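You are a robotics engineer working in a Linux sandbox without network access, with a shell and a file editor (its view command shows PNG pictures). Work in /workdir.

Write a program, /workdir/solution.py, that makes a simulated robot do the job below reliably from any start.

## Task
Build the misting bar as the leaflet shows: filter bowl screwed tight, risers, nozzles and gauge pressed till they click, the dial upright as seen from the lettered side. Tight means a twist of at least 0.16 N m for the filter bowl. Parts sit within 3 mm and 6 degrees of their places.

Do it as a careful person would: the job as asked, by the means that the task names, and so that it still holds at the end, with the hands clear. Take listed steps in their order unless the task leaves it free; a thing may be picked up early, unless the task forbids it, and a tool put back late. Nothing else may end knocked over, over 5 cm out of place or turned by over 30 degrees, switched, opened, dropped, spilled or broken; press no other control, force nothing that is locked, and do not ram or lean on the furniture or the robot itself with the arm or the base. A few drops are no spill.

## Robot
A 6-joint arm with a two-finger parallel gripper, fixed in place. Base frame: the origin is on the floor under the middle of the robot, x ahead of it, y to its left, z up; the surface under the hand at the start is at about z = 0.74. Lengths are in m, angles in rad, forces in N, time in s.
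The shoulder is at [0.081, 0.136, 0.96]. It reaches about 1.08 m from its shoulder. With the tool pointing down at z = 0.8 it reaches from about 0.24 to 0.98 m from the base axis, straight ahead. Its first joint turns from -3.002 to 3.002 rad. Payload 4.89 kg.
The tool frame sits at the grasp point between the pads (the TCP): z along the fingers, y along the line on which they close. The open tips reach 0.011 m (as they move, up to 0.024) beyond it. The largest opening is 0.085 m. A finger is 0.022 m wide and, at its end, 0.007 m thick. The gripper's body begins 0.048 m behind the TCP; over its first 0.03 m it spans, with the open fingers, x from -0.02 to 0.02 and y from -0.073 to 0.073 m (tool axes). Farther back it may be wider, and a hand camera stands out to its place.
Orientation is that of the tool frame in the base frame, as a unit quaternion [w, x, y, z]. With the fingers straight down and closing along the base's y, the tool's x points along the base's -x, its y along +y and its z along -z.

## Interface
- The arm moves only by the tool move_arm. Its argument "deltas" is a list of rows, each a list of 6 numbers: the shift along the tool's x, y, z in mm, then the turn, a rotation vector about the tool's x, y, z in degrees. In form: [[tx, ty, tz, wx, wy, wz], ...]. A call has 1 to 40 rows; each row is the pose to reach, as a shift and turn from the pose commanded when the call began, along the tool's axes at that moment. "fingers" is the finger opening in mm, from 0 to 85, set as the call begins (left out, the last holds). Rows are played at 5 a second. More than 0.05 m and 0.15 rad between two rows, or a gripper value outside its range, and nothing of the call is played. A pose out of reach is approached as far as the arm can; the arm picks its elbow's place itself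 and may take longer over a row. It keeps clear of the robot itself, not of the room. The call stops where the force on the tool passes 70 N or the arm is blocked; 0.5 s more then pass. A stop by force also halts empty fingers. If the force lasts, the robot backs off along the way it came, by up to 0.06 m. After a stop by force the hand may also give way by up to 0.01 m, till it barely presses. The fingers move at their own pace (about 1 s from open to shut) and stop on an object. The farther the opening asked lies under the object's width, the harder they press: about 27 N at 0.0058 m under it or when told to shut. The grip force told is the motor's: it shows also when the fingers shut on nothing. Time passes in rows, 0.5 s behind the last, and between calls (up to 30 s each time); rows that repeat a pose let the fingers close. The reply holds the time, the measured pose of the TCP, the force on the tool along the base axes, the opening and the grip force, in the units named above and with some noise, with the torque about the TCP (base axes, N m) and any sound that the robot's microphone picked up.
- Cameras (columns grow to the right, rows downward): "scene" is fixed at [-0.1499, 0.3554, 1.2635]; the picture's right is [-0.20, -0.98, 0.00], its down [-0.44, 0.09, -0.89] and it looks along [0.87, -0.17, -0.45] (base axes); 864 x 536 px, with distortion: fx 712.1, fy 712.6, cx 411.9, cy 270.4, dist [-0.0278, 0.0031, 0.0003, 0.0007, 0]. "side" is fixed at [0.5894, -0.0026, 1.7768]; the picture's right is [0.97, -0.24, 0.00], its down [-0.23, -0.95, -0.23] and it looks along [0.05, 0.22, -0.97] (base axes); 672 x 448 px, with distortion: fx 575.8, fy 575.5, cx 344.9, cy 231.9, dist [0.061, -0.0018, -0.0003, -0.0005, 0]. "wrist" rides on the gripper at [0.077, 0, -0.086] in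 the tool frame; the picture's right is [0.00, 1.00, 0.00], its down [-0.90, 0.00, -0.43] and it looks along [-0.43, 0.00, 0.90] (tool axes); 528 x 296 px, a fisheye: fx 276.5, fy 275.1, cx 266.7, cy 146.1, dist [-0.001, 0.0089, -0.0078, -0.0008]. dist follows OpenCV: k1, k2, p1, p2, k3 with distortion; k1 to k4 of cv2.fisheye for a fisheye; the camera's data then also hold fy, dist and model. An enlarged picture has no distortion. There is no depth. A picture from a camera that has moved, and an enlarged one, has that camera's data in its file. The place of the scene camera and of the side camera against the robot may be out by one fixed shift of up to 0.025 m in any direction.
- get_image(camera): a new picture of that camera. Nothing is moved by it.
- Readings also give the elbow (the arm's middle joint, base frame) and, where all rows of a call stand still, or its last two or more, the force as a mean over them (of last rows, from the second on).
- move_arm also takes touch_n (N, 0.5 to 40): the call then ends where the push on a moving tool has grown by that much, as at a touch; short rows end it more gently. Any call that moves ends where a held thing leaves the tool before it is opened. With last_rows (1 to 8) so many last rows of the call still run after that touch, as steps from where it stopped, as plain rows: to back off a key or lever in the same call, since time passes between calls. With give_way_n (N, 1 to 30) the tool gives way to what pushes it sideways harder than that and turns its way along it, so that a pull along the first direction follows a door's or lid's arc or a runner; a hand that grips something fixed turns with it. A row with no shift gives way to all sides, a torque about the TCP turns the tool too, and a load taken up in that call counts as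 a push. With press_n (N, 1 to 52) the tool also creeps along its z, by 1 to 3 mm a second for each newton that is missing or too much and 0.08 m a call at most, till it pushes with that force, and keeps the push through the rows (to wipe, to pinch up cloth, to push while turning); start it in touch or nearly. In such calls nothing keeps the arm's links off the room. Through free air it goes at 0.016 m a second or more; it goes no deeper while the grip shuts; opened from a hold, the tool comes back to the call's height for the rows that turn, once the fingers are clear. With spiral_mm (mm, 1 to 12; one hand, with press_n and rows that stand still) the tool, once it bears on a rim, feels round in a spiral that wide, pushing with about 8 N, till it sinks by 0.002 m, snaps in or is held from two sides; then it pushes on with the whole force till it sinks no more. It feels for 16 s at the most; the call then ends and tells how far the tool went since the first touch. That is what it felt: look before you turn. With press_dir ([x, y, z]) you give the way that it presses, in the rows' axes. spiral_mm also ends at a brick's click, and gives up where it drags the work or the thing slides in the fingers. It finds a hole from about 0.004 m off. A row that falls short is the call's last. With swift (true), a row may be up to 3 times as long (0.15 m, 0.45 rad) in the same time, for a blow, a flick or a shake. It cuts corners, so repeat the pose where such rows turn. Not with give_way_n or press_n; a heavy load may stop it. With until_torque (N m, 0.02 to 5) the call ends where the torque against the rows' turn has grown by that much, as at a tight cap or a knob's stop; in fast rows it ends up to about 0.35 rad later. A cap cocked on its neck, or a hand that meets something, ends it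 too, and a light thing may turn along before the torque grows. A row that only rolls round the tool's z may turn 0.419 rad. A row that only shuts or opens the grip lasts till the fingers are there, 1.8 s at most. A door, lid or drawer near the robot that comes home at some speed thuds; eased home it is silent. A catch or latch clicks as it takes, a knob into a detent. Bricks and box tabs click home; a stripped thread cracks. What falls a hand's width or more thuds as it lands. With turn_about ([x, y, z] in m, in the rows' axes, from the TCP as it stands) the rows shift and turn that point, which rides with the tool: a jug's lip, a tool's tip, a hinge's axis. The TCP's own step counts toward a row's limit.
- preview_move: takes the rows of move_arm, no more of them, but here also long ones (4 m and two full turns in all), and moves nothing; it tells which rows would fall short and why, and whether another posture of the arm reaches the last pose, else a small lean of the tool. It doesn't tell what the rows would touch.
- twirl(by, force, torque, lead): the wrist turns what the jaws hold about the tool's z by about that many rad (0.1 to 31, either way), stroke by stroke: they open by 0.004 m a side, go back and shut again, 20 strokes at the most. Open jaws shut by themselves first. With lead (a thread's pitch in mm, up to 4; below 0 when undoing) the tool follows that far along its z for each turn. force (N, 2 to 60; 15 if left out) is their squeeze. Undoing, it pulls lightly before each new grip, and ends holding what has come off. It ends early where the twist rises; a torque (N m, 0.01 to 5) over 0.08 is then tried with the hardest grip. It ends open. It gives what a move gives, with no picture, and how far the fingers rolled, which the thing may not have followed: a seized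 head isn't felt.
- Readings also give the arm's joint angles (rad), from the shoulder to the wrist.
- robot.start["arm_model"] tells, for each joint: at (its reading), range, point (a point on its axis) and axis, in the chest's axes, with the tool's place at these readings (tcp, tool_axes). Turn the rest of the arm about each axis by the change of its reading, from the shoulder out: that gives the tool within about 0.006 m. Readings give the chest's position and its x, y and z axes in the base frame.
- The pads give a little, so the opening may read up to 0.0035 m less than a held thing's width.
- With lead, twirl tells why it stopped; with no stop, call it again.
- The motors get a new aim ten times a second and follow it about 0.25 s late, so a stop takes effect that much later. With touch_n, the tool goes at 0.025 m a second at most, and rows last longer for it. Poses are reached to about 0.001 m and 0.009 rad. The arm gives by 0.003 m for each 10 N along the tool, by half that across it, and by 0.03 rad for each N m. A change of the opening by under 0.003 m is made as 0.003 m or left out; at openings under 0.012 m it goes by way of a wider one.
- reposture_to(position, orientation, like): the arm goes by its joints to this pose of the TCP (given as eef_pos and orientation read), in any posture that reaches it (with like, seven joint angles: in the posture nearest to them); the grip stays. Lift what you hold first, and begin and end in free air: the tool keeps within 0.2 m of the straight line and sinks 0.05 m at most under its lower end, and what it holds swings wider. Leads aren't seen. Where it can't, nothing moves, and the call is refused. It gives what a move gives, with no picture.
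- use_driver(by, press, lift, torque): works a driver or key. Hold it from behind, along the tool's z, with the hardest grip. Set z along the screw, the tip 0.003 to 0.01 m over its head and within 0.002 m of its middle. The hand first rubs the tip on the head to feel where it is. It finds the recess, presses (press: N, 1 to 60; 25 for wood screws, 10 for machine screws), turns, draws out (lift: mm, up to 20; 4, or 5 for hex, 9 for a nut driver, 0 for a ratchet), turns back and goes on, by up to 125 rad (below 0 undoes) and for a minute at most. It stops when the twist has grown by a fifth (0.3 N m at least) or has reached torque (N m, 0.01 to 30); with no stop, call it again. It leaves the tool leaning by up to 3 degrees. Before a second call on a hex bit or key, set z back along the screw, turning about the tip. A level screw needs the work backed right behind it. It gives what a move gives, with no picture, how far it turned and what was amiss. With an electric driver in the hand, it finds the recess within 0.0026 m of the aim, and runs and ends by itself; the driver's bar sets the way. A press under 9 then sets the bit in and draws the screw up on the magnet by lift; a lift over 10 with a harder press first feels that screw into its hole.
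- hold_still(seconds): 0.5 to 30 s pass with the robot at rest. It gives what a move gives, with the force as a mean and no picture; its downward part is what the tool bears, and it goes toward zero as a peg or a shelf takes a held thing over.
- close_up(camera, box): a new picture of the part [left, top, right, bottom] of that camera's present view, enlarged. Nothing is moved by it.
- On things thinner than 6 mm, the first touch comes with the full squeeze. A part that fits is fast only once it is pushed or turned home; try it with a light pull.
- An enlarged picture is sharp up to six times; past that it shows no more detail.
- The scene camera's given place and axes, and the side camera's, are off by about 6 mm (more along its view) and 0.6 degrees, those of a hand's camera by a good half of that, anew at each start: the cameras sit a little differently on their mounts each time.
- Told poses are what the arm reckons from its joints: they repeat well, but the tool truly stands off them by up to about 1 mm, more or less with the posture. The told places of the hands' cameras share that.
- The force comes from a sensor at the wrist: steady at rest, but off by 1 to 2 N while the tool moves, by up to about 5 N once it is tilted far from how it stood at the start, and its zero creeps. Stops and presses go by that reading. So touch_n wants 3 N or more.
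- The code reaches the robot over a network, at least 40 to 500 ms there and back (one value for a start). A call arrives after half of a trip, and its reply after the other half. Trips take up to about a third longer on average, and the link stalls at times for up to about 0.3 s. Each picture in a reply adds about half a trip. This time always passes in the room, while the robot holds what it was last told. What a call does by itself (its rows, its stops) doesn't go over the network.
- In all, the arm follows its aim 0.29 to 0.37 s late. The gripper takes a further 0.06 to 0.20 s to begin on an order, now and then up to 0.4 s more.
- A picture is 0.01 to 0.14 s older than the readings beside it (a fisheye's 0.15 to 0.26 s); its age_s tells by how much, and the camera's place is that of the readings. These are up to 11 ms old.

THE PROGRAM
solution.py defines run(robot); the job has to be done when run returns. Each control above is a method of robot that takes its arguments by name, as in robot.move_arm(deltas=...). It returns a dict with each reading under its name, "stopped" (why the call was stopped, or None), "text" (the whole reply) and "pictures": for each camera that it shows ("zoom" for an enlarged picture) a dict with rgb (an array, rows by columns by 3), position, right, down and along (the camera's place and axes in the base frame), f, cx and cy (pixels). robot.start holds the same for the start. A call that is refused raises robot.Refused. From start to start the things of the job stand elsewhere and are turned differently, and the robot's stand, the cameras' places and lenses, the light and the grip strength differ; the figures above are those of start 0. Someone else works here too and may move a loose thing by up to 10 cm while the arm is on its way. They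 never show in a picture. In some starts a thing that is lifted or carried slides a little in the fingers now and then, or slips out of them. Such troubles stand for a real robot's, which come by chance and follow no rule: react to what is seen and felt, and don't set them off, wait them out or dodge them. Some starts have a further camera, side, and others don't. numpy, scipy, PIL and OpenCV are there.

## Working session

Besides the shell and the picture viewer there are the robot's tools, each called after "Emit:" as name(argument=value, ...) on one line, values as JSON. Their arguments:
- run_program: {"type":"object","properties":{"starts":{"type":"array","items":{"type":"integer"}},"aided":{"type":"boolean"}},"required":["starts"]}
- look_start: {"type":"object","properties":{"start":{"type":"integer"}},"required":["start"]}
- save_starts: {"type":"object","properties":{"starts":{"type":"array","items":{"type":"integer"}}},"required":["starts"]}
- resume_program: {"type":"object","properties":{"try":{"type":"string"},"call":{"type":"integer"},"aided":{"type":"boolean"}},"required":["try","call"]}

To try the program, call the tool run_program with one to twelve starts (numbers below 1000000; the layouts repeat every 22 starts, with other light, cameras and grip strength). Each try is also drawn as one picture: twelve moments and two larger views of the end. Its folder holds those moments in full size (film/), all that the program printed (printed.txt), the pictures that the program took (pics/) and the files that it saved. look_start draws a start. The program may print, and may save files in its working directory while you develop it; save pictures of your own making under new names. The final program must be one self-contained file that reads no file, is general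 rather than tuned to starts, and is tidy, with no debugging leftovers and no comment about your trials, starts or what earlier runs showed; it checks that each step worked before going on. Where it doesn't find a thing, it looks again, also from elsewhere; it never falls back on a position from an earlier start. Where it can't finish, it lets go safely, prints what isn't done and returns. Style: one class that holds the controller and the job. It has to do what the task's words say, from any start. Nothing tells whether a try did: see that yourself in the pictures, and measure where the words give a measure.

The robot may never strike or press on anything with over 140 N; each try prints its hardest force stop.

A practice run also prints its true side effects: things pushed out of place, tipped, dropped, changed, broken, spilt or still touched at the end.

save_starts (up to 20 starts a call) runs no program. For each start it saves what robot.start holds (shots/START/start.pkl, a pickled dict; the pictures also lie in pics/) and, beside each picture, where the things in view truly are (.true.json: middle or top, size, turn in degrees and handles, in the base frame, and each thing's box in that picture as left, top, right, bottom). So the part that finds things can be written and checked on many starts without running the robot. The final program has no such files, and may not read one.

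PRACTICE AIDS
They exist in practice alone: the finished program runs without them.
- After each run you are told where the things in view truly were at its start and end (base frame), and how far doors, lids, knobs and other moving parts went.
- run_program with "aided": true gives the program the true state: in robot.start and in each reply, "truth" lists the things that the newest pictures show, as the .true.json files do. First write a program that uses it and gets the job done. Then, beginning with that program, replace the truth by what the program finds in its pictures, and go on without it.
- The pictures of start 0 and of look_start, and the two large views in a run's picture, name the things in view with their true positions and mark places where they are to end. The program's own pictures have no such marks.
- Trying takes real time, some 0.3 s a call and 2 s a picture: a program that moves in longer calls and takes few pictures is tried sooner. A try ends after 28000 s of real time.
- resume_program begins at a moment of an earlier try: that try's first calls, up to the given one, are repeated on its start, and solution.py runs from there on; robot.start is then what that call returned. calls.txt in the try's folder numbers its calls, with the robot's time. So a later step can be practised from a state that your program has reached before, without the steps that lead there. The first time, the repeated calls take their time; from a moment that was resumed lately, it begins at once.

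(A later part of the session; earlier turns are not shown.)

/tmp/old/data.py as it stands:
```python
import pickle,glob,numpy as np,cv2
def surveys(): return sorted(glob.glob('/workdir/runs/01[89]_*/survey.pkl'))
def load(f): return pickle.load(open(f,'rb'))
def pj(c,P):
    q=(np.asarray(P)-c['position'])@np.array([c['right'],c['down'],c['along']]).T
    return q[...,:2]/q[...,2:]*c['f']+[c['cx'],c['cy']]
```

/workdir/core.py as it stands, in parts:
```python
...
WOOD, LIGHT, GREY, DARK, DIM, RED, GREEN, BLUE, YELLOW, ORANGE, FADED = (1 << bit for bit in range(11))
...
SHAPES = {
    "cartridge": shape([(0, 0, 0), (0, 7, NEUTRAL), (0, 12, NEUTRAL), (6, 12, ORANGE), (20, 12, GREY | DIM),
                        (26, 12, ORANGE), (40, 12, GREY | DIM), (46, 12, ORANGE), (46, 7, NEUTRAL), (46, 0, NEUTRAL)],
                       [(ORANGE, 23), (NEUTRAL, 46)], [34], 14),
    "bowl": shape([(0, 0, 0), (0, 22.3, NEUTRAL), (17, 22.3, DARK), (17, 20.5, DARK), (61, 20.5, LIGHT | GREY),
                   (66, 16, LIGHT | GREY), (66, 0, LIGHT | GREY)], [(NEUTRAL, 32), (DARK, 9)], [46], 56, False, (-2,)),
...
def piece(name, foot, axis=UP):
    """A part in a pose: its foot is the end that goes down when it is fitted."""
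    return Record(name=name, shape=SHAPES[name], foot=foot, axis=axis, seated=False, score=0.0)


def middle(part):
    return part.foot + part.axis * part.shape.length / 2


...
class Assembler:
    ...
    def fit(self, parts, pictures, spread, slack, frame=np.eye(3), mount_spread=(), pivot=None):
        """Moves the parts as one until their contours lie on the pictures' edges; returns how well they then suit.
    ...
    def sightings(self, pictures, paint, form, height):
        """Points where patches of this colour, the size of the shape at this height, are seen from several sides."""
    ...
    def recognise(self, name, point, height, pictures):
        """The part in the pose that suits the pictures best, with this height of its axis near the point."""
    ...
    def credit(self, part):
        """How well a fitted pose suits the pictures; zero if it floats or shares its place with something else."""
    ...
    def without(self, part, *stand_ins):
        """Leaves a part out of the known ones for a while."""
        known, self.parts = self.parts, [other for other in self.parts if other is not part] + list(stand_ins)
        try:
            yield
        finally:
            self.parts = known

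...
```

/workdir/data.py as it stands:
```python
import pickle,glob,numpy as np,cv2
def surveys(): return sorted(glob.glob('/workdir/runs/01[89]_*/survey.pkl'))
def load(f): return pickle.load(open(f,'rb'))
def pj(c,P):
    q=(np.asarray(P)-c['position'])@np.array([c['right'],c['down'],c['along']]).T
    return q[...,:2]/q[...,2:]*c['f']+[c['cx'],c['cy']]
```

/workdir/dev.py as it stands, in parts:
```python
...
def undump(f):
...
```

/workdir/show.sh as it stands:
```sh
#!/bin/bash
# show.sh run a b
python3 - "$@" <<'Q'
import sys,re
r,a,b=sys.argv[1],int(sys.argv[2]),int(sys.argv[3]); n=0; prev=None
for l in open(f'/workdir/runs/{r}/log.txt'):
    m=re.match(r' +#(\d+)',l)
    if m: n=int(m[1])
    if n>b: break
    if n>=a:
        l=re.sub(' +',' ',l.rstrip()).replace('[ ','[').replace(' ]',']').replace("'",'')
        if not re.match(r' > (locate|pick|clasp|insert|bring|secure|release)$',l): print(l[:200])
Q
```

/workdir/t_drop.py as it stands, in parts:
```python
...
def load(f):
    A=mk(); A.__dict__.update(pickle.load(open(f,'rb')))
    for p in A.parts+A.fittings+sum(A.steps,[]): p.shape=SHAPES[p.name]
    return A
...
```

Emit:
run_program(starts=[401,402,403,404,405,406], aided=true)

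```text
start 401: the program ran to its end; ended at 1223 s after 569 calls; force stops 0; side effects: mb strainer is still touched; picture: runs/047_start401/film.png
truly, at the start (base frame, m): nozzle strainer middle [0.798, 0.641, 0.752], turned -104.0 degrees; nozzle strainer middle [0.684, 0.574, 0.752], turned -176.0 degrees; nozzle strainer middle [0.677, 0.63, 0.752], turned 35.0 degrees; nozzle strainer middle [0.56, 0.652, 0.752], turned -135.0 degrees; filter cartridge middle [0.493, 0.528, 0.763], turned 114.0 degrees; blue riser middle [0.308, 0.6, 0.799], turned 0.0 degrees; blue mist nozzle middle [0.434, 0.538, 0.751], turned 57.0 degrees; red riser middle [0.204, 0.6, 0.784], turned 0.0 degrees; red mist nozzle middle [0.186, 0.694, 0.751], turned 113.0 degrees; green riser middle [0.256, 0.6, 0.807], turned 0.0 degrees; green mist nozzle middle [0.163, 0.532, 0.751], turned 117.0 degrees; yellow riser middle [0.36, 0.6, 0.792], turned 0.0 degrees; yellow mist nozzle middle [0.337, 0.505, 0.751], turned -23.0 degrees; pressure gauge middle [0.501, 0.832, 0.761], turned -25.0 degrees; filter bowl middle [0.757, 0.733, 0.762], turned 11.0 degrees
truly, at the end (base frame, m): nozzle strainer middle [0.494, 0.73, 0.859], turned -89.0 degrees; nozzle strainer middle [0.449, 0.735, 0.932], turned 65.0 degrees; nozzle strainer middle [0.329, 0.731, 0.874], turned 65.0 degrees; nozzle strainer middle [0.384, 0.73, 0.844], turned -120.0 degrees; filter cartridge middle [0.616, 0.731, 0.809], turned 130.0 degrees; blue riser middle [0.329, 0.73, 0.828], turned 106.0 degrees; blue mist nozzle middle [0.434, 0.538, 0.751], turned 57.0 degrees; red riser middle [0.384, 0.73, 0.813], turned 0.0 degrees; red mist nozzle middle [0.186, 0.694, 0.751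], turned 113.0 degrees; green riser middle [0.439, 0.73, 0.835], turned 0.0 degrees; green mist nozzle middle [0.163, 0.532, 0.751], turned 117.0 degrees; yellow riser middle [0.494, 0.73, 0.82], turned 0.0 degrees; yellow mist nozzle middle [0.337, 0.505, 0.751], turned -23.0 degrees; pressure gauge middle [0.552, 0.73, 0.799], turned 0.0 degrees; filter bowl middle [0.616, 0.73, 0.809], turned 33.0 degrees; misting manifold middle [0.481, 0.73, 0.77], turned 0.0 degrees
DROP bowl
bowl: it slipped out of the fingers
DROP gauge
gauge: it slipped out of the fingers
DROP blue riser
blue riser: it slipped out of the fingers
blue riser: it is not where it was
blue riser: the fingers did not close on it
blue riser: it is not where it was
DROP strainer
strainer: it slipped out of the fingers
strainer: there is no way to grasp it
strainer: there is no way to grasp it
strainer: there is no way to grasp it
strainer: there is no way to grasp it
strainer: there is no way to grasp it
strainer: there is no way to grasp it
strainer: the fingers met something
strainer: it sits badly in the fingers
Stopped: it sits badly in the fingers
While clearing away: it sits badly in the fingers
Not fitted: strainer, red nozzle, yellow nozzle, blue nozzle, green nozzle.
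calls 569 pics 158 clock 1223 real 1218 cpu 176

start 402: the program ran to its end; ended at 1289 s after 618 calls; force stops 0; side effects: mb nozzle yellow on the floor; picture: runs/047_start402/film.png
truly, at the start (base frame, m): nozzle strainer middle [0.452, 0.826, 0.752], turned 41.0 degrees; nozzle strainer middle [0.652, 0.626, 0.752], turned 141.0 degrees; nozzle strainer middle [0.439, 0.545, 0.752], turned 69.0 degrees; nozzle strainer middle [0.583, 0.505, 0.752], turned 61.0 degrees; filter cartridge middle [0.669, 0.739, 0.763], turned 159.0 degrees; blue riser middle [0.258, 0.6, 0.799], turned 0.0 degrees; blue mist nozzle middle [0.287, 0.817, 0.751], turned -28.0 degrees; red riser middle [0.154, 0.6, 0.784], turned 0.0 degrees; red mist nozzle middle [0.119, 0.659, 0.751], turned -11.0 degrees; green riser middle [0.206, 0.6, 0.807], turned 0.0 degrees; green mist nozzle middle [0.378, 0.515, 0.751], turned -109.0 degrees; yellow riser middle [0.31, 0.6, 0.792], turned 0.0 degrees; yellow mist nozzle middle [0.151, 0.525, 0.751], turned 98.0 degrees; pressure gauge middle [0.183, 0.784, 0.761], turned 45.0 degrees; filter bowl middle [0.695, 0.551, 0.762], turned 147.0 degrees
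truly, at the end (base frame, m): nozzle strainer middle [0.443, 0.729, 0.859], turned 41.0 degrees; nozzle strainer middle [0.278, 0.73, 0.874], turned 171.0 degrees; nozzle strainer middle [0.389, 0.73, 0.889], turned -27.0 degrees; nozzle strainer middle [0.333, 0.73, 0.844], turned 91.0 degrees; filter cartridge middle [0.565, 0.729, 0.809], turned 158.0 degrees; blue riser middle [0.279, 0.73, 0.828], turned 0.0 degrees; blue mist nozzle middle [0.278, 0.73, 0.881], turned 141.0 degrees; red riser middle [0.334, 0.73, 0.813], turned -15.0 degrees; red mist nozzle middle [0.334, 0.73, 0.851], turned -101.0 degrees; green riser middle [0.389, 0.73, 0.835], turned -15.0 degrees; green mist nozzle middle [0.388, 0.729, 0.896], turned -73.0 degrees; yellow riser middle [0.444, 0.729, 0.82], turned 0.0 degrees; yellow mist nozzle middle [-0.203, 0.769, 0.011], turned 151.0 degrees; pressure gauge middle [0.502, 0.729, 0.799], turned 0.0 degrees; filter bowl middle [0.566, 0.729, 0.809], turned -61.0 degrees; misting manifold middle [0.431, 0.729, 0.77], turned 0.0 degrees
gauge: it is not where it was
DROP strainer
strainer: it slipped out of the fingers
DROP strainer
strainer: it slipped out of the fingers
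DROP yellow nozzle
yellow nozzle: it slipped out of the fingers
yellow nozzle: it is nowhere to be seen
yellow nozzle: it is nowhere to be seen
yellow nozzle: it is nowhere to be seen
yellow nozzle: it is nowhere to be seen
yellow nozzle: it is nowhere to be seen
yellow nozzle: it is nowhere to be seen
yellow nozzle: it is nowhere to be seen
FAILED yellow nozzle
DROP blue nozzle
blue nozzle: it slipped out of the fingers
Not fitted: yellow nozzle.
calls 618 pics 202 clock 1288 real 1311 cpu 121

start 403: the program ran to its end; ended at 1637 s after 744 calls; force stops 0; side effects: none; picture: runs/047_start403/film.png
truly, at the start (base frame, m): nozzle strainer middle [0.054, 0.712, 0.752], turned -97.0 degrees; nozzle strainer middle [0.093, 0.749, 0.752], turned 116.0 degrees; nozzle strainer middle [0.498, 0.695, 0.752], turned 59.0 degrees; nozzle strainer middle [0.379, 0.701, 0.752], turned -76.0 degrees; filter cartridge middle [0.604, 0.643, 0.763], turned 140.0 degrees; blue riser middle [0.158, 0.65, 0.799], turned 0.0 degrees; blue mist nozzle middle [0.043, 0.811, 0.751], turned -130.0 degrees; red riser middle [0.054, 0.65, 0.784], turned 0.0 degrees; red mist nozzle middle [0.268, 0.886, 0.751], turned 27.0 degrees; green riser middle [0.106, 0.65, 0.807], turned 0.0 degrees; green mist nozzle middle [-0.015, 0.935, 0.751], turned 95.0 degrees; yellow riser middle [0.21, 0.65, 0.792], turned 0.0 degrees; yellow mist nozzle middle [0.288, 0.558, 0.751], turned -130.0 degrees; pressure gauge middle [0.134, 0.565, 0.761], turned 51.0 degrees; filter bowl middle [0.376, 0.572, 0.762], turned -117.0 degrees; pumice jug middle [-0.091, 0.656, 0.803], turned -90.0 degrees
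truly, at the end (base frame, m): nozzle strainer middle [0.179, 0.78, 0.874], turned -112.0 degrees; nozzle strainer middle [0.289, 0.78, 0.889], turned 143.0 degrees; nozzle strainer middle [0.344, 0.779, 0.859], turned 81.0 degrees; nozzle strainer middle [0.234, 0.78, 0.844], turned -62.0 degrees; filter cartridge middle [0.467, 0.78, 0.809], turned 72.0 degrees; blue riser middle [0.179, 0.78, 0.828], turned -96.0 degrees; blue mist nozzle middle [0.179, 0.78, 0.881], turned 53.0 degrees; red riser middle [0.234, 0.78, 0.813], turned -18.0 degrees; red mist nozzle middle [0.234, 0.78, 0.851], turned 153.0 degrees; green riser middle [0.289, 0.78, 0.835], turned -15.0 degrees; green mist nozzle middle [0.289, 0.78, 0.896], turned 53.0 degrees; yellow riser middle [0.344, 0.78, 0.82], turned 31.0 degrees; yellow mist nozzle middle [0.344, 0.78, 0.866], turned -111.0 degrees; pressure gauge middle [0.402, 0.78, 0.799], turned 0.0 degrees; filter bowl middle [0.466, 0.78, 0.809], turned -102.0 degrees; misting manifold middle [0.332, 0.78, 0.77], turned 0.0 degrees
DROP cartridge
cartridge: it slipped out of the fingers
DROP red riser
red riser: it slipped out of the fingers
DROP yellow riser
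yellow riser: it slipped out of the fingers
DROP blue riser
blue riser: it slipped out of the fingers
blue riser: it is not where it was
DROP strainer
strainer: it slipped out of the fingers
DROP strainer
strainer: it slipped out of the fingers
DROP red nozzle
red nozzle: it slipped out of the fingers
DROP green nozzle
green nozzle: it slipped out of the fingers
green nozzle: it does not go in
The misting bar is built.
calls 744 pics 199 clock 1637 real 1691 cpu 186

start 404: the program ran to its end; ended at 1008 s after 453 calls; force stops 0; side effects: none; picture: runs/047_start404/film.png
truly, at the start (base frame, m): nozzle strainer middle [0.486, -0.657, 0.752], turned -19.0 degrees; nozzle strainer middle [0.5, -0.345, 0.752], turned 29.0 degrees; nozzle strainer middle [0.573, -0.655, 0.752], turned -120.0 degrees; nozzle strainer middle [0.687, -0.606, 0.752], turned -129.0 degrees; filter cartridge middle [0.618, -0.577, 0.763], turned 37.0 degrees; blue riser middle [0.45, -0.158, 0.799], turned -90.0 degrees; blue mist nozzle middle [0.695, -0.145, 0.751], turned -139.0 degrees; red riser middle [0.45, -0.054, 0.784], turned -90.0 degrees; red mist nozzle middle [0.551, 0.0, 0.751], turned -98.0 degrees; green riser middle [0.45, -0.106, 0.807], turned -90.0 degrees; green mist nozzle middle [0.569, -0.057, 0.751], turned -140.0 degrees; yellow riser middle [0.45, -0.21, 0.792], turned -90.0 degrees; yellow mist nozzle middle [0.36, -0.313, 0.751], turned 50.0 degrees; pressure gauge middle [0.372, -0.168, 0.761], turned -96.0 degrees; filter bowl middle [0.403, -0.564, 0.762], turned -154.0 degrees
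truly, at the end (base frame, m): nozzle strainer middle [0.486, -0.657, 0.752], turned -19.0 degrees; nozzle strainer middle [0.486, -0.372, 0.746], turned 157.0 degrees; nozzle strainer middle [0.636, -0.691, 0.746], turned 128.0 degrees; nozzle strainer middle [0.579, -0.234, 0.844], turned -114.0 degrees; filter cartridge middle [0.58, -0.466, 0.809], turned 55.0 degrees; blue riser middle [0.58, -0.179, 0.828], turned -75.0 degrees; blue mist nozzle middle [0.695, -0.145, 0.751], turned -139.0 degrees; red riser middle [0.58, -0.234, 0.813], turned -105.0 degrees; red mist nozzle middle [0.58, -0.234, 0.851], turned -125.0 degrees; green riser middle [0.58, -0.289, 0.835], turned -90.0 degrees; green mist nozzle middle [0.569, -0.057, 0.751], turned -140.0 degrees; yellow riser middle [0.58, -0.344, 0.82], turned -75.0 degrees; yellow mist nozzle middle [0.36, -0.313, 0.751], turned 50.0 degrees; pressure gauge middle [0.58, -0.402, 0.799], turned -90.0 degrees; filter bowl middle [0.58, -0.466, 0.809], turned 146.0 degrees; misting manifold middle [0.58, -0.331, 0.77], turned -90.0 degrees
DROP gauge
gauge: it slipped out of the fingers
DROP yellow riser
yellow riser: it slipped out of the fingers
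DROP strainer
strainer: it slipped out of the fingers
DROP strainer
strainer: it slipped out of the fingers
strainer: there is no way to grasp it
strainer: there is no way to grasp it
strainer: there is no way to grasp it
strainer: there is no way to grasp it
strainer: there is no way to grasp it
strainer: there is no way to grasp it
strainer: there is no way to grasp it
FAILED strainer
strainer: there is no way to grasp it
strainer: there is no way to grasp it
strainer: there is no way to grasp it
strainer: there is no way to grasp it
strainer: there is no way to grasp it
strainer: there is no way to grasp it
strainer: there is no way to grasp it
strainer: there is no way to grasp it
FAILED strainer
strainer: there is no way to grasp it
strainer: there is no way to grasp it
strainer: there is no way to grasp it
strainer: there is no way to grasp it
strainer: there is no way to grasp it
strainer: there is no way to grasp it
strainer: there is no way to grasp it
strainer: there is no way to grasp it
FAILED strainer
DROP red nozzle
red nozzle: it slipped out of the fingers
Not fitted: strainer, strainer, strainer, yellow nozzle, blue nozzle, green nozzle.
calls 453 pics 148 clock 1008 real 1060 cpu 164

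start 405: the program ran to its end; ended at 1237 s after 537 calls; force stops 0; side effects: none; picture: runs/047_start405/film.png
truly, at the start (base frame, m): nozzle strainer middle [0.312, 0.779, 0.752], turned 94.0 degrees; nozzle strainer middle [0.162, 0.459, 0.752], turned 63.0 degrees; nozzle strainer middle [0.059, 0.6, 0.752], turned -115.0 degrees; nozzle strainer middle [0.525, 0.596, 0.752], turned 6.0 degrees; filter cartridge middle [0.415, 0.592, 0.763], turned 153.0 degrees; blue riser middle [0.158, 0.55, 0.799], turned 0.0 degrees; blue mist nozzle middle [0.112, 0.765, 0.751], turned 142.0 degrees; red riser middle [0.054, 0.55, 0.784], turned 0.0 degrees; red mist nozzle middle [-0.082, 0.699, 0.751], turned 134.0 degrees; green riser middle [0.106, 0.55, 0.807], turned 0.0 degrees; green mist nozzle middle [0.029, 0.701, 0.751], turned -91.0 degrees; yellow riser middle [0.21, 0.55, 0.792], turned 0.0 degrees; yellow mist nozzle middle [0.158, 0.599, 0.751], turned 84.0 degrees; pressure gauge middle [0.464, 0.775, 0.761], turned 173.0 degrees; filter bowl middle [0.57, 0.776, 0.762], turned -138.0 degrees; misting manifold middle [0.332, 0.68, 0.77], turned 0.0 degrees
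truly, at the end (base frame, m): nozzle strainer middle [0.234, 0.681, 0.844], turned 94.0 degrees; nozzle strainer middle [0.29, 0.68, 0.889], turned -130.0 degrees; nozzle strainer middle [0.18, 0.68, 0.874], turned 34.0 degrees; filter cartridge middle [0.467, 0.68, 0.809], turned -112.0 degrees; blue riser middle [0.179, 0.68, 0.828], turned 0.0 degrees; blue mist nozzle middle [0.179, 0.68, 0.881], turned -67.0 degrees; red riser middle [0.234, 0.68, 0.813], turned -15.0 degrees; red mist nozzle middle [0.234, 0.679, 0.852], turned -94.0 degrees; green riser middle [0.289, 0.68, 0.835], turned -15.0 degrees; green mist nozzle middle [0.289, 0.68, 0.896], turned -163.0 degrees; yellow riser middle [0.344, 0.68, 0.82], turned 0.0 degrees; yellow mist nozzle middle [0.344, 0.68, 0.866], turned -92.0 degrees; pressure gauge middle [0.402, 0.68, 0.799], turned 0.0 degrees; filter bowl middle [0.466, 0.68, 0.809], turned -97.0 degrees; misting manifold middle [0.332, 0.68, 0.77], turned 0.0 degrees; leaflet middle [0.449, 0.949, 0.873], turned 2.0 degrees
DROP cartridge
cartridge: it slipped out of the fingers
DROP strainer
strainer: it slipped out of the fingers
DROP strainer
strainer: it slipped out of the fingers
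DROP yellow nozzle
yellow nozzle: it slipped out of the fingers
DROP green nozzle
green nozzle: it slipped out of the fingers
The misting bar is built.
calls 537 pics 140 clock 1237 real 1336 cpu 172

start 406: the program ran to its end; ended at 1738 s after 829 calls; force stops 0; side effects: mb nozzle green on the floor; picture: runs/047_start406/film.png
truly, at the start (base frame, m): nozzle strainer middle [0.281, 0.851, 0.752], turned -120.0 degrees; nozzle strainer middle [0.795, 0.741, 0.752], turned 85.0 degrees; nozzle strainer middle [0.639, 0.523, 0.752], turned -83.0 degrees; nozzle strainer middle [0.429, 0.632, 0.752], turned 22.0 degrees; filter cartridge middle [0.703, 0.796, 0.763], turned 90.0 degrees; blue riser middle [0.308, 0.6, 0.799], turned 0.0 degrees; blue mist nozzle middle [0.144, 0.572, 0.751], turned -114.0 degrees; red riser middle [0.204, 0.6, 0.784], turned 0.0 degrees; red mist nozzle middle [0.075, 0.757, 0.751], turned 19.0 degrees; green riser middle [0.256, 0.6, 0.807], turned 0.0 degrees; green mist nozzle middle [0.405, 0.538, 0.751], turned -16.0 degrees; yellow riser middle [0.36, 0.6, 0.792], turned 0.0 degrees; yellow mist nozzle middle [0.33, 0.859, 0.751], turned -92.0 degrees; pressure gauge middle [0.522, 0.851, 0.761], turned 8.0 degrees; filter bowl middle [0.388, 0.838, 0.762], turned -81.0 degrees; pumice jug middle [0.059, 0.606, 0.803], turned -90.0 degrees
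truly, at the end (base frame, m): nozzle strainer middle [0.329, 0.73, 0.874], turned -117.0 degrees; nozzle strainer middle [0.439, 0.73, 0.889], turned 38.0 degrees; nozzle strainer middle [0.494, 0.73, 0.859], turned -164.0 degrees; nozzle strainer middle [0.384, 0.73, 0.844], turned 21.0 degrees; filter cartridge middle [0.616, 0.73, 0.809], turned 162.0 degrees; blue riser middle [0.329, 0.73, 0.828], turned 0.0 degrees; blue mist nozzle middle [0.329, 0.73, 0.881], turned -77.0 degrees; red riser middle [0.384, 0.73, 0.813], turned 0.0 degrees; red mist nozzle middle [0.384, 0.73, 0.851], turned -152.0 degrees; green riser middle [0.439, 0.73, 0.835], turned 1.0 degrees; green mist nozzle middle [0.604, 0.288, 0.011], turned 114.0 degrees; yellow riser middle [0.494, 0.73, 0.82], turned -1.0 degrees; yellow mist nozzle middle [0.494, 0.73, 0.866], turned -116.0 degrees; pressure gauge middle [0.552, 0.73, 0.799], turned 0.0 degrees; filter bowl middle [0.616, 0.73, 0.809], turned 137.0 degrees; pumice jug middle [0.059, 0.606, 0.803], turned -90.0 degrees
DROP cartridge
cartridge: it slipped out of the fingers
DROP bowl
bowl: it slipped out of the fingers
DROP gauge
gauge: it slipped out of the fingers
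DROP green riser
green riser: it slipped out of the fingers
DROP strainer
strainer: it slipped out of the fingers
DROP strainer
strainer: it slipped out of the fingers
DROP red nozzle
red nozzle: it slipped out of the fingers
DROP yellow nozzle
yellow nozzle: it slipped out of the fingers
green nozzle: it is nowhere to be seen
green nozzle: it is nowhere to be seen
green nozzle: it is nowhere to be seen
green nozzle: it is nowhere to be seen
green nozzle: it is nowhere to be seen
green nozzle: it is nowhere to be seen
green nozzle: it is nowhere to be seen
green nozzle: it is nowhere to be seen
FAILED green nozzle
Not fitted: green nozzle.
calls 829 pics 260 clock 1738 real 1678 cpu 189
```

```bash
cd /workdir; ./sm.sh 047_start401 047_start404 047_start406 047_start402 | cut -c1-700
```

```text
== 047_start401
S 15 racks 2 car59 
  DROP#59 bowl foot[100.5 70.7 127.5]  <#60  w 53.2 {'heard': 'thud'}> [#62 it slipped out of the fingers] <clear_around#73> <roll_free#73> bow276 <R> 
  DROP#184 gauge foot[46.9 56.7 55.8]  [#187 it slipped out of the fingers] <R> gau173 rris34 yris32 
  DROP#296 blue riser foot[-160.9 -72.5 69.5]  [#299 it slipped out of the fingers] <R> [#336 it is not where it was] [#354 the fingers did not close on it] [#358 it is not where it was] <clear_around#370> <roll_free#370> bris249 gris34 
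  DROP#435 strainer foot[-61.4 -9.1 181.6]  [#438 it slipped out of the fingers] <R> str83 str32 str31 <clear_around#501> <roll_free#501> [#501 there is no way to grasp it] <clear_around#505> <roll_free#505> [#505 there is no way to grasp it] <clear_around#509> <roll_free#509> <clear_around#518> <roll_free#518> [#518 there is no way to grasp it] <clear_around#522> <roll_free#522> [#522 there is no way to grasp it] <clear_around#526> <roll_free#526> [#526 there is no way to grasp it] <clear_around#530> <roll_free#530> [#530 there is no way to grasp it] <clear_around#534> <roll_free#534> <clear_around#543> <roll_free#543> [#555 the fingers met something] <slid#569 was err[-10.8 -4.1 -8.2] 87d 
== 047_start404
S 15 racks 2 <slid#46 was err[ 0.3 -0.3 19.4] 0d moved [ 0.1 0. 18.6] phi 0.2 err[-0.1 -0.8 0.7] 0d > car70 bow146 <R> 
  DROP#115 gauge foot[-163. -208.5 67.8]  [#118 it slipped out of the fingers] <R> gau102 rris36 
  DROP#178 yellow riser foot[-43.9 -55.1 63.7]  [#181 it slipped out of the fingers] <R> yris83 bris34 gris34 
  DROP#256 strainer foot[-37. -37.6 158.7]  <#257  w 23.7 {'heard': 'thud'}> [#259 it slipped out of the fingers] <R> str99 
  DROP#300 strainer foot[204.8 21.4 105.3]  <#301  w 23.7 {'heard': 'thud'}> [#303 it slipped out of the fingers] <R> <clear_around#319> <roll_free#319> [#319 there is no way to grasp it] <clear_around#323> <roll_free#323> [#323 there is no way to grasp it] <clear_around#327> <roll_free#327> [#327 there is no way to grasp it] <clear_around#331> <roll_free#331> [#331 there is no way to grasp it] <clear_around#335> <roll_free#335> [#335 there is no way to grasp it] <clear_around#339> <roll_free#339> [#339 there is no way to grasp it] <clear_around#343> <roll_free#343> [#343 there is no way to grasp it] str121 **FAILED** <clear_around#347>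 <roll_free#347> [#347 there is no way to grasp it] <cle
  DROP#417 red nozzle foot[-233.7 -35. 154. ]  <#418  w 33.5 {'heard': 'thud'}> [#420 it slipped out of the fingers] <R> rnoz105
== 047_start406
S 15 racks 2 
  DROP#42 cartridge foot[179.8 36.6 79.9]  [#45 it slipped out of the fingers] <R> <slid#70 was err[ 0.6 -0.3 0.5] 91d moved [ 3. -0. 1.5] phi -120.1 err[ 0.9 1.7 -0.4] 90d > car154 
  DROP#100 bowl foot[-18.9 98.9 94.7]  [#103 it slipped out of the fingers] <R> bow227 <R> 
  DROP#201 gauge foot[ -59. -144.4 157.9]  <#202  w 52.4 {'heard': 'thud'}> <#203  w 52.4 {'heard': 'thud, thud'}> [#204 it slipped out of the fingers] gau160 rris33 yris31 bris31 
  DROP#322 green riser foot[-66.7 -11.7 125.5]  <#323  w 25.6 {'heard': 'thud'}> [#325 it slipped out of the fingers] <R> gris120 str29 
  DROP#402 strainer foot[ 87.8 -74.7 106. ]  <#403  w 23.6 {'heard': 'thud'}> [#405 it slipped out of the fingers] <R> str123 
  DROP#456 strainer foot[ 46.5 53.8 122.1]  <#457  w 24.4 {'heard': 'thud'}> [#459 it slipped out of the fingers] <R> str86 str84 
  DROP#526 red nozzle foot[-322.9 47.7 88.6]  [#529 it slipped out of the fingers] <R> rnoz94 
  DROP#570 yellow nozzle foot[ 7.4 34.1 206.3]  [#573 it slipped out of the fingers] <R> ynoz125 bnoz67 [#673 it is nowhere to be seen] [#695 it is nowhere to be seen] [#717 it is nowhere to be seen] [#739 it is nowhere to be seen] [#761 it is nowhere to be seen] [#783 it is nowhere to be seen] [#805 it is nowhere to be seen] [#827 it is nowhere to be seen] gnoz324 **FAILED**
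== 047_start402
S 15 racks 2 car61 bow140 <R> [#104 it is not where it was] gau123 rris34 yris32 bris32 gris32 str33 
  DROP#253 strainer foot[ 24.8 -112.2 74.1]  [#256 it slipped out of the fingers] <R> str79 str33 
  DROP#309 strainer foot[ -7.6 -37.4 139.8]  <#310  w 23.6 {'heard': 'thud'}> [#312 it slipped out of the fingers] <R> str129 rnoz41 
  DROP#383 yellow nozzle foot[-279. -219.1 223.4]  <#384  w 33.4 {'heard': 'thud, thud'}> [#386 it slipped out of the fingers] <R> [#419 it is nowhere to be seen] [#441 it is nowhere to be seen] [#463 it is nowhere to be seen] [#485 it is nowhere to be seen] [#507 it is nowhere to be seen] [#529 it is nowhere to be seen] [#551 it is nowhere to be seen] ynoz334 **FAILED** 
  DROP#561 blue nozzle foot[-143.7 107.5 137.1]  <#562  w 33.4 {'heard': 'thud'}> [#564 it slipped out of the fingers] <R> bnoz94 gnoz42
```

```bash
cd /workdir; ./show.sh 047_start401 497 570 | cut -c1-170 | grep -v 'fingers: 85' | head -90; ./show.sh 047_start404 315 324 | cut -c1-170; python3 - <<'P'
import cv2,numpy as np,glob
fs=[f for r,ns in (('047_start401',(499,501,507,509,516,518,532,541,550,552)),('047_start404',(317,319))) for n in ns for f in glob.glob(f'runs/{r}/ov/{n:04d}_*.jpg')]
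ims=[cv2.putText(cv2.resize(cv2.imread(f),(300,300)),f[14:17]+' '+f.split('/')[-1][:4],(5,20),0,0.7,(255,255,255),2) for f in fs]
while len(ims)%4: ims.append(0*ims[0])
cv2.imwrite('pics/m.png',np.vstack([np.hstack(ims[i:i+4]) for i in range(0,len(ims),4)]))
P
```

```text
DONE strainer 31s
CHECKPOINT 498
INSTALL strainer foot[-42.4 -0. 137.] ax[0. 0. 1.] sc0.00
 plan None 2.2s
 study strainer foot[-92.7 -86.2 6.5] ax[0. -1. 0.] sc0.77 err[-0.1 0.9 -0.] 90d
 plan None 2.0s
 > clear_around
 > roll_free
 ! pick there is no way to grasp it
 > back_off
 plan None 2.1s
 study strainer foot[-93.1 -86.2 6.5] ax[0. -1. 0.] sc0.75 err[-0.4 0.9 -0.] 90d
 plan None 2.1s
 > clear_around
 > roll_free
 ! pick there is no way to grasp it
 > back_off
 plan None 2.1s
 study strainer foot[-93. -86. 6.5] ax[0. -1. 0.] sc0.76 err[-0.3 1.1 -0.] 90d
 plan None 2.0s
 > clear_around
 > roll_free
 #511 t1078 n1 {fingers: 0.0} [-31.3 -81.8 143.4] F [-0.2 1.1 -0.6] Tz 0.06 w 0.0
 #512 t1080 n8 {fingers: 0.0} [-98.2 -92.7 68.1] F [-0.5 0.6 1.1] Tz 0.05 w 0.0
 #513 t1085 n18 {touch_n: 4.0} [-98. -92.4 34.1] F [0. 0.1 0.7] Tz 0.04 w 0.0
 #514 t1086 n5 {press_n: 5.0} [-84.2 -92.4 29.5] F [-0.7 0.4 0.7] Tz 0.03 w 0.0
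 #515 t1089 n7 [-84.1 -92.8 59.] F [-0.4 0.3 0.2] Tz 0.01 w 0.0
 plan None 2.2s
 study strainer foot[-71.7 -86. 6.5] ax[0.01 -1. 0.] sc0.73 err[0.1 1. -0.] 89d
 plan None 1.9s
 > clear_around
 > roll_free
 ! pick there is no way to grasp it
 > back_off
 plan None 2.2s
 study strainer foot[-71.8 -86.1 6.5] ax[0. -1. 0.] sc0.70 err[-0.1 1. -0.] 90d
 plan None 2.4s
 > clear_around
 > roll_free
 ! pick there is no way to grasp it
 > back_off
 plan None 2.0s
 study strainer foot[-71.5 -86.1 6.5] ax[0.01 -1. 0.] sc0.69 err[0.3 1. -0.] 90d
 plan None 2.0s
 > clear_around
 > roll_free
 ! pick there is no way to grasp it
 > back_off
 plan None 2.3s
 study strainer foot[-71.7 -86. 6.5] ax[0.01 -1. 0.] sc0.69 err[0. 1. -0.] 90d
 plan None 2.0s
 > clear_around
 > roll_free
 ! pick there is no way to grasp it
 > back_off
 plan None 2.0s
 study strainer foot[-71.8 -85.9 6.5] ax[0.01 -1. 0.] sc0.69 err[-0.1 1.2 -0.] 90d
 plan None 2.0s
 > clear_around
 > roll_free
 #536 t1134 n1 {fingers: 0.0} [-133.6 -113.8 143.3] F [0.2 -0.2 -1.] Tz -0.01 w 0.0
 #537 t1137 n10 {fingers: 0.0} [-76.5 -92.9 68.5] F [-0.7 0.6 0.7] Tz 0.04 w 0.0
 #538 t1142 n18 {touch_n: 4.0} [-76.4 -93.1 34.2] F [-0.7 0.6 0.9] Tz 0.06 w 0.0
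 #539 t1144 n5 {press_n: 5.0} [-63.2 -91.8 32.9] F [-3.9 2.2 6.1] Tz 0.0 w 0.0
 #540 t1146 n7 [-62.3 -92.6 60.9] F [-0.5 0.1 0.4] Tz 0.02 w 0.0
 plan None 2.1s
 study strainer foot[-57.1 -85.4 6.5] ax[-0.12 -0.99 0.] sc0.73 err[0.1 0.7 -0.] 88d
 plan None 2.1s
 > clear_around
 > roll_free
 #545 t1159 n1 {fingers: 0.0} [-127.4 -113. 144.] F [0.2 -0.3 -0.7] Tz -0.02 w 0.0
 #546 t1162 n11 {fingers: 0.0} [-52.5 -93.4 67.9] F [-0.1 -1.2 0.1] Tz 0.02 w 0.0
 #547 t1167 n18 {touch_n: 4.0} [-52.5 -93.4 34.4] F [0.1 -1.1 0.4] Tz 0.03 w 0.0
 #548 t1169 n5 {press_n: 5.0} [-65.9 -91.2 27.6] F [-0.1 -1.3 0.] Tz 0.02 w 0.0
 #549 t1171 n7 [-66.2 -91.6 58.1] F [-0.3 -1.2 -0.3] Tz 0.01 w 0.0
 plan None 2.1s
 study strainer foot[-81.7 -108.4 5.1] ax[-0.43 0.87 0.26] sc0.53 err[-2.2 -10. 2.8] 80d
 plan merit -0.51 phi -75 tilt 0 open 26 4.6s
 #554 t1185 n8 {fingers: 26.0} [-93.2 -84.9 86.4] F [0. -0.2 0.4] Tz 0.02 w 27.0
 #555 t1189 n13 {touch_n: 6.0} [-92.7 -84.2 30.7] F [-0.1 -0.2 1.6] Tz 0.01 w 27.0 STOP 13: touch
 ! clasp the fingers met something
 ! pick the fingers met something
 > back_off
 #556 t1191 n5 [-92.8 -85.1 90.1] F [-0.4 -0.4 -0.2] Tz 0.0 w 27.0
 plan merit -0.47 phi -75 tilt 0 open 26 4.5s
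 study strainer foot[-77.7 -109.9 9.1] ax[-0.41 0.87 0.27] sc0.54 err[2.1 -11.3 6.8] 61d
 plan merit -0.49 phi -75 tilt 0 open 26 5.0s
 #561 t1206 n3 {fingers: 26.0} [-88.5 -86.4 89.8] F [-0.9 -0.5 -0.1] Tz 0.0 w 26.2
 #562 t1209 n12 {touch_n: 6.0} [-89.1 -86.8 30.5] F [-0.4 -0.3 0.] Tz 0.01 w 26.2
 #563 t1211 n1 {fingers: 0.0} [-89.3 -86.4 33.4] F [-1.4 -1.1 6.2] Tz -0.01 w 9.1
 #315 t719 n6 {fingers: 85.0} [151.8 65.5 236.8] F [0. -0.6 -0.2] Tz -0.04 w 85.2
 > take_stock
 plan None 1.6s
 #317 t725 n14 {fingers: 85.0} [285. 55.8 107.8] F [-0.8 -1.2 0.3] Tz 0.05 w 85.2
 #319 t727 n3 {fingers: 85.0} [284.9 11.2 128.] F [-1.2 -1.1 0.1] Tz 0.08 w 85.2
 study strainer foot[366.5 47.1 6.7] ax[-0.63 0.77 0.] sc0.81 err[-0.2 -0.1 -0.] 89d
 plan None 1.6s
 > clear_around
 > roll_free
 ! pick there is no way to grasp it
 > back_off
 plan None 1.6s
 #321 t733 n3 {fingers: 85.0} [284.5 56.5 107.7] F [-1.1 -1. 0.6] Tz 0.08 w 85.2
 #323 t736 n3 {fingers: 85.0} [284.8 11.5 127.6] F [-0.5 -1.5 0.3] Tz 0.03 w 85.2
 study strainer foot[366.5 46.9 6.7] ax[-0.63 0.77 0.] sc0.82 err[-0.2 -0.3 -0.] 89d
 plan None 1.5s
 > clear_around
 > roll_free
 ! pick there is no way to grasp it
 > back_off
 plan None 1.5sTraceback (most recent call last):
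  File "<stdin>", line 5, in <module>
    return _nx.concatenate(arrs, 0, dtype=dtype, casting=casting)
           ~~~~~~~~~~~~~~~^^^^^^^^^^^^^^^^^^^^^^^^^^^^^^^^^^^^^^^
ValueError: need at least one array to concatenate
```

View /workdir/pics/m.png

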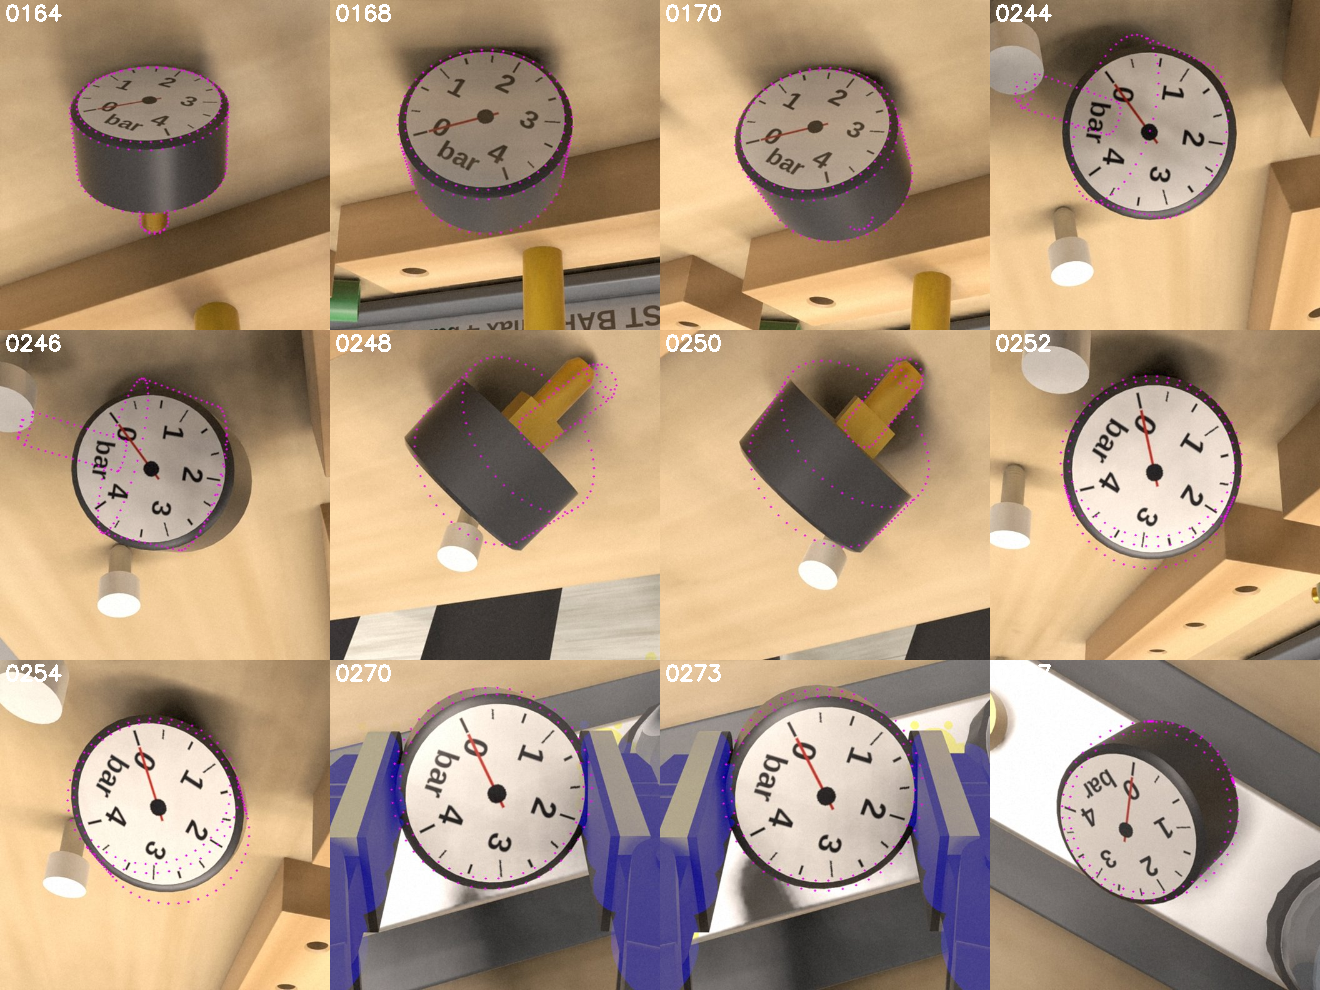

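```bash
cd /workdir; ls runs/047_start401 | tr '\n' ' '; ls runs/047_start401/ov | tail -5; ls runs/047_start401/ov | wc -l; ls runs/047_start401/pics | tail -30 | tr '\n' ' '; du -sh runs/047_start40*
```

```text
calls.txt ck_171.pkl ck_251.pkl ck_269.pkl ck_287.pkl ck_33.pkl ck_408.pkl ck_426.pkl ck_466.pkl ck_482.pkl ck_498.pkl ck_50.pkl film film.png log.txt ov pics printed.txt solution.py 0558_study.jpg
0560_study.jpg
0560_study.pkl
0566_grip.jpg
0569_grip.pkl
140
575_zoom.json 575_zoom.png 578_zoom.json 578_zoom.png 580_zoom.json 580_zoom.png 582_zoom.json 582_zoom.png 584_zoom.json 584_zoom.png 586_zoom.json 586_zoom.png 588_zoom.json 588_zoom.png 595_zoom.json 595_zoom.png 597_zoom.json 597_zoom.png 605_zoom.json 605_zoom.png 607_zoom.json 607_zoom.png 612_zoom.json 612_zoom.png 614_zoom.json 614_zoom.png 620_zoom.json 620_zoom.png 622_zoom.json 622_zoom.png 223M	runs/047_start401
248M	runs/047_start402
314M	runs/047_start403
235M	runs/047_start404
246M	runs/047_start405
314M	runs/047_start406
```

```bash
cd /workdir; cat > ms.py <<'P'
import cv2,numpy as np,glob,sys
# ms.py run n n n [run n n]
fs=[];r=None
for a in sys.argv[1:]:
    if 'start' in a: r=a
    else:
        c=sorted(glob.glob(f'runs/{r}/ov/*.jpg'),key=lambda f:abs(int(f.split('/')[-1][:4])-int(a)))
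        fs+=c[:1]
ims=[cv2.putText(cv2.resize(cv2.imread(f),(300,300)),f.split('/')[1][9:]+' '+f.split('/')[-1][:4],(5,20),0,0.7,(255,255,255),2) for f in fs]
while len(ims)%4: ims.append(0*ims[0])
cv2.imwrite('pics/m.png',np.vstack([np.hstack(ims[i:i+4]) for i in range(0,len(ims),4)])); print(len(fs))
P
rm pics/m.png; python3 ms.py 047_start401 500 502 517 542 551 553 047_start404 318 320
```

```text
8
```

View /workdir/pics/m.png

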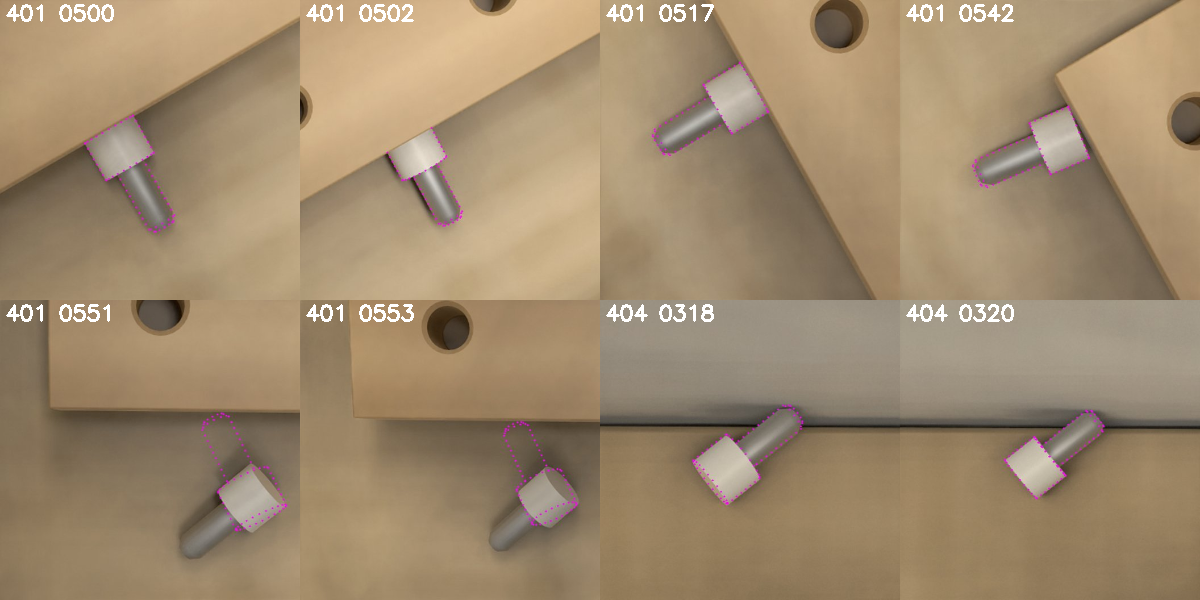

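```bash
cd /workdir; export OMP_NUM_THREADS=1; ls runs/047_start401/ov | grep 'pkl' | tail -5; cat > t_x.py <<'P'
from dev import *
import pickle,sys
for n in ('0553','0560'):
    f=f'runs/047_start401/ov/{n}_study.pkl'
    A,pics,part,before,tr=undump(f)
    B=lambda p:np.round((p-A.origin)@A.axes*1e3,1)
    print([t for t in pickle.load(open(f,'rb'))['truth'] if 'strainer' in t['name'] and t['centre'][2]<0.8],B(middle(tr)),B(middle(before)))
    with A.without(part):
        found=piece(part.name,before.foot,before.axis)
        found.score=A.fit([found],pics,[0.004]*3+[0.1]*3,0.008); print('fit',B(found.foot+0.021*found.axis),np.round(found.axis@A.axes,2),found.score,A.credit(found))
        q=A.recognise(part.name,found.foot+0.021*found.axis,0.021,pics); print('rec',B(q.foot+0.021*q.axis),np.round(q.axis@A.axes,2),q.score,A.credit(q))
        for i in range(2):
            q=A.recognise(part.name,q.foot+0.021*q.axis,0.021,pics); print('rec',B(q.foot+0.021*q.axis),np.round(q.axis@A.axes,2),q.score,A.credit(q))
        print([B(p) for p in A.sightings(pics,LIGHT,part.shape,0.021)],[B(p) for p in A.sightings(pics,LIGHT|GREY,part.shape,0.021)])
P
python3 t_x.py
```

```text
0535_study.pkl
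0544_study.pkl
0553_study.pkl
0560_study.pkl
0569_grip.pkl
[{'name': 'nozzle strainer', 'centre': [0.397, 0.643, 0.745], 'size': [0.012, 0.012, 0.024], 'yaw': -161.0, 'tilt': 78, 'foot_top_z': [0.737, 0.754]}] [-84.6 -88.1   5.5] [-65.5 -96.5   6.5]
fit [ -75.6 -107.2    4.5] [-0.04 -1.    0.06] 0.244591902328092 0.244591902328092
rec [-90.6 -90.3  10.6] [-0.43  0.87  0.26] 0.5319786446039066 0.5319786446039066
rec [-90.1 -91.2   6.2] [ 0.03 -0.03  1.  ] 0.6923864535414256 0.0
rec [-90.5 -91.4   7.9] [ 0.02 -0.01  1.  ] 0.7452621735059298 0.0
[array([-88.1, -89.8,   8. ])] []
[{'name': 'nozzle strainer', 'centre': [0.397, 0.643, 0.745], 'size': [0.012, 0.012, 0.024], 'yaw': 178.0, 'tilt': 79, 'foot_top_z': [0.736, 0.754]}] [-84.6 -88.1   5.5] [-86.8 -98.1   8.2]
fit [-86.2 -91.5  14.7] [-0.41  0.87  0.27] 0.5393342570946125 0.5393342570946125
rec [-85.1 -89.7  13.8] [0.18 0.97 0.15] 0.5040168861548106 0.5040168861548106
rec [-83.7 -86.1   7.2] [ 0.21  0.97 -0.11] 0.5429545233467468 0.5429545233467468
rec [-81.  -82.4   7.1] [0.57 0.79 0.23] 0.4700050335863362 0.4700050335863362
[array([-87.3, -87.7,   2. ])] [array([-86. , -87.4,   4. ])]
```

```bash
cd /workdir; export OMP_NUM_THREADS=1; cat > t_x.py <<'P'
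from dev import *
import pickle,sys
for n in ('0553','0560'):
    f=f'runs/047_start401/ov/{n}_study.pkl'
    A,pics,part,before,tr=undump(f)
    B=lambda p:np.round((p-A.origin)@A.axes*1e3,1)
    def S(t,q): print(t,B(q.foot+0.021*q.axis),np.round(q.axis@A.axes,2),round(q.score,2),round(A.credit(q),2))
    with A.without(part):
        t=piece('strainer',tr.foot,tr.axis); t.score=A.fit([t],pics,[0.004]*3+[0.1]*3,0.004); S('true',t)
        found=piece(part.name,before.foot,before.axis)
        found.score=A.fit([found],pics,[0.004]*3+[0.1]*3,0.008)
        for pitches in ((0,),(0,12),(6,)):
            SHAPES['strainer'].pitches=np.radians(pitches); q=found
            for i in range(2):
                q=A.recognise(part.name,q.foot+0.021*q.axis,0.021,pics); S(pitches,q)
            S('at true',A.recognise(part.name,t.foot+0.021*t.axis,0.021,pics))
P
python3 t_x.py
```

```text
true [-91.8 -91.6   3.2] [-0.89 -0.41  0.21] 0.5 0.0
(0,) [-90.6 -90.3  10.6] [-0.43  0.87  0.26] 0.53 0.53
(0,) [-90.1 -91.2   6.2] [ 0.03 -0.03  1.  ] 0.69 0.0
at true [-90.5 -91.4   6.8] [ 0.04 -0.02  1.  ] 0.73 0.0
(0, 12) [-90.9 -90.1  11. ] [-0.44  0.88  0.19] 0.56 0.56
(0, 12) [-90.5 -91.5   7.2] [ 0.05 -0.02  1.  ] 0.72 0.0
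at true [-90.5 -91.4   6.8] [ 0.04 -0.02  1.  ] 0.73 0.0
(6,) [-91.1 -89.9  11. ] [-0.44  0.88  0.17] 0.56 0.56
(6,) [-90.5 -91.4   7.4] [ 0.02 -0.04  1.  ] 0.7 0.0
at true [-90.5 -91.4   6.8] [ 0.04 -0.02  1.  ] 0.73 0.0
true [-90.3 -87.6  -0.9] [-0.97 -0.12  0.21] 0.49 0.0
(0,) [-85.1 -89.7  13.8] [0.18 0.97 0.15] 0.5 0.5
(0,) [-83.7 -86.1   7.2] [ 0.21  0.97 -0.11] 0.54 0.54
at true [-90.7 -93.6   7.8] [-0.72 -0.67  0.21] 0.69 0.69
(0, 12) [-86.5 -91.8  13.6] [-0.54  0.84 -0.03] 0.51 0.51
(0, 12) [-85.9 -89.1  10.2] [0.56 0.68 0.48] 0.41 0.41
at true [-90.7 -93.6   7.8] [-0.71 -0.67  0.21] 0.69 0.69
(6,) [-87.1 -96.8  23.9] [-0.63  0.72  0.31] 0.45 0.45
(6,) [-86.5 -94.4  13.3] [0.13 0.02 0.99] 0.36 0.0
at true [-90.7 -93.6   7.8] [-0.72 -0.67  0.21] 0.69 0.69
```

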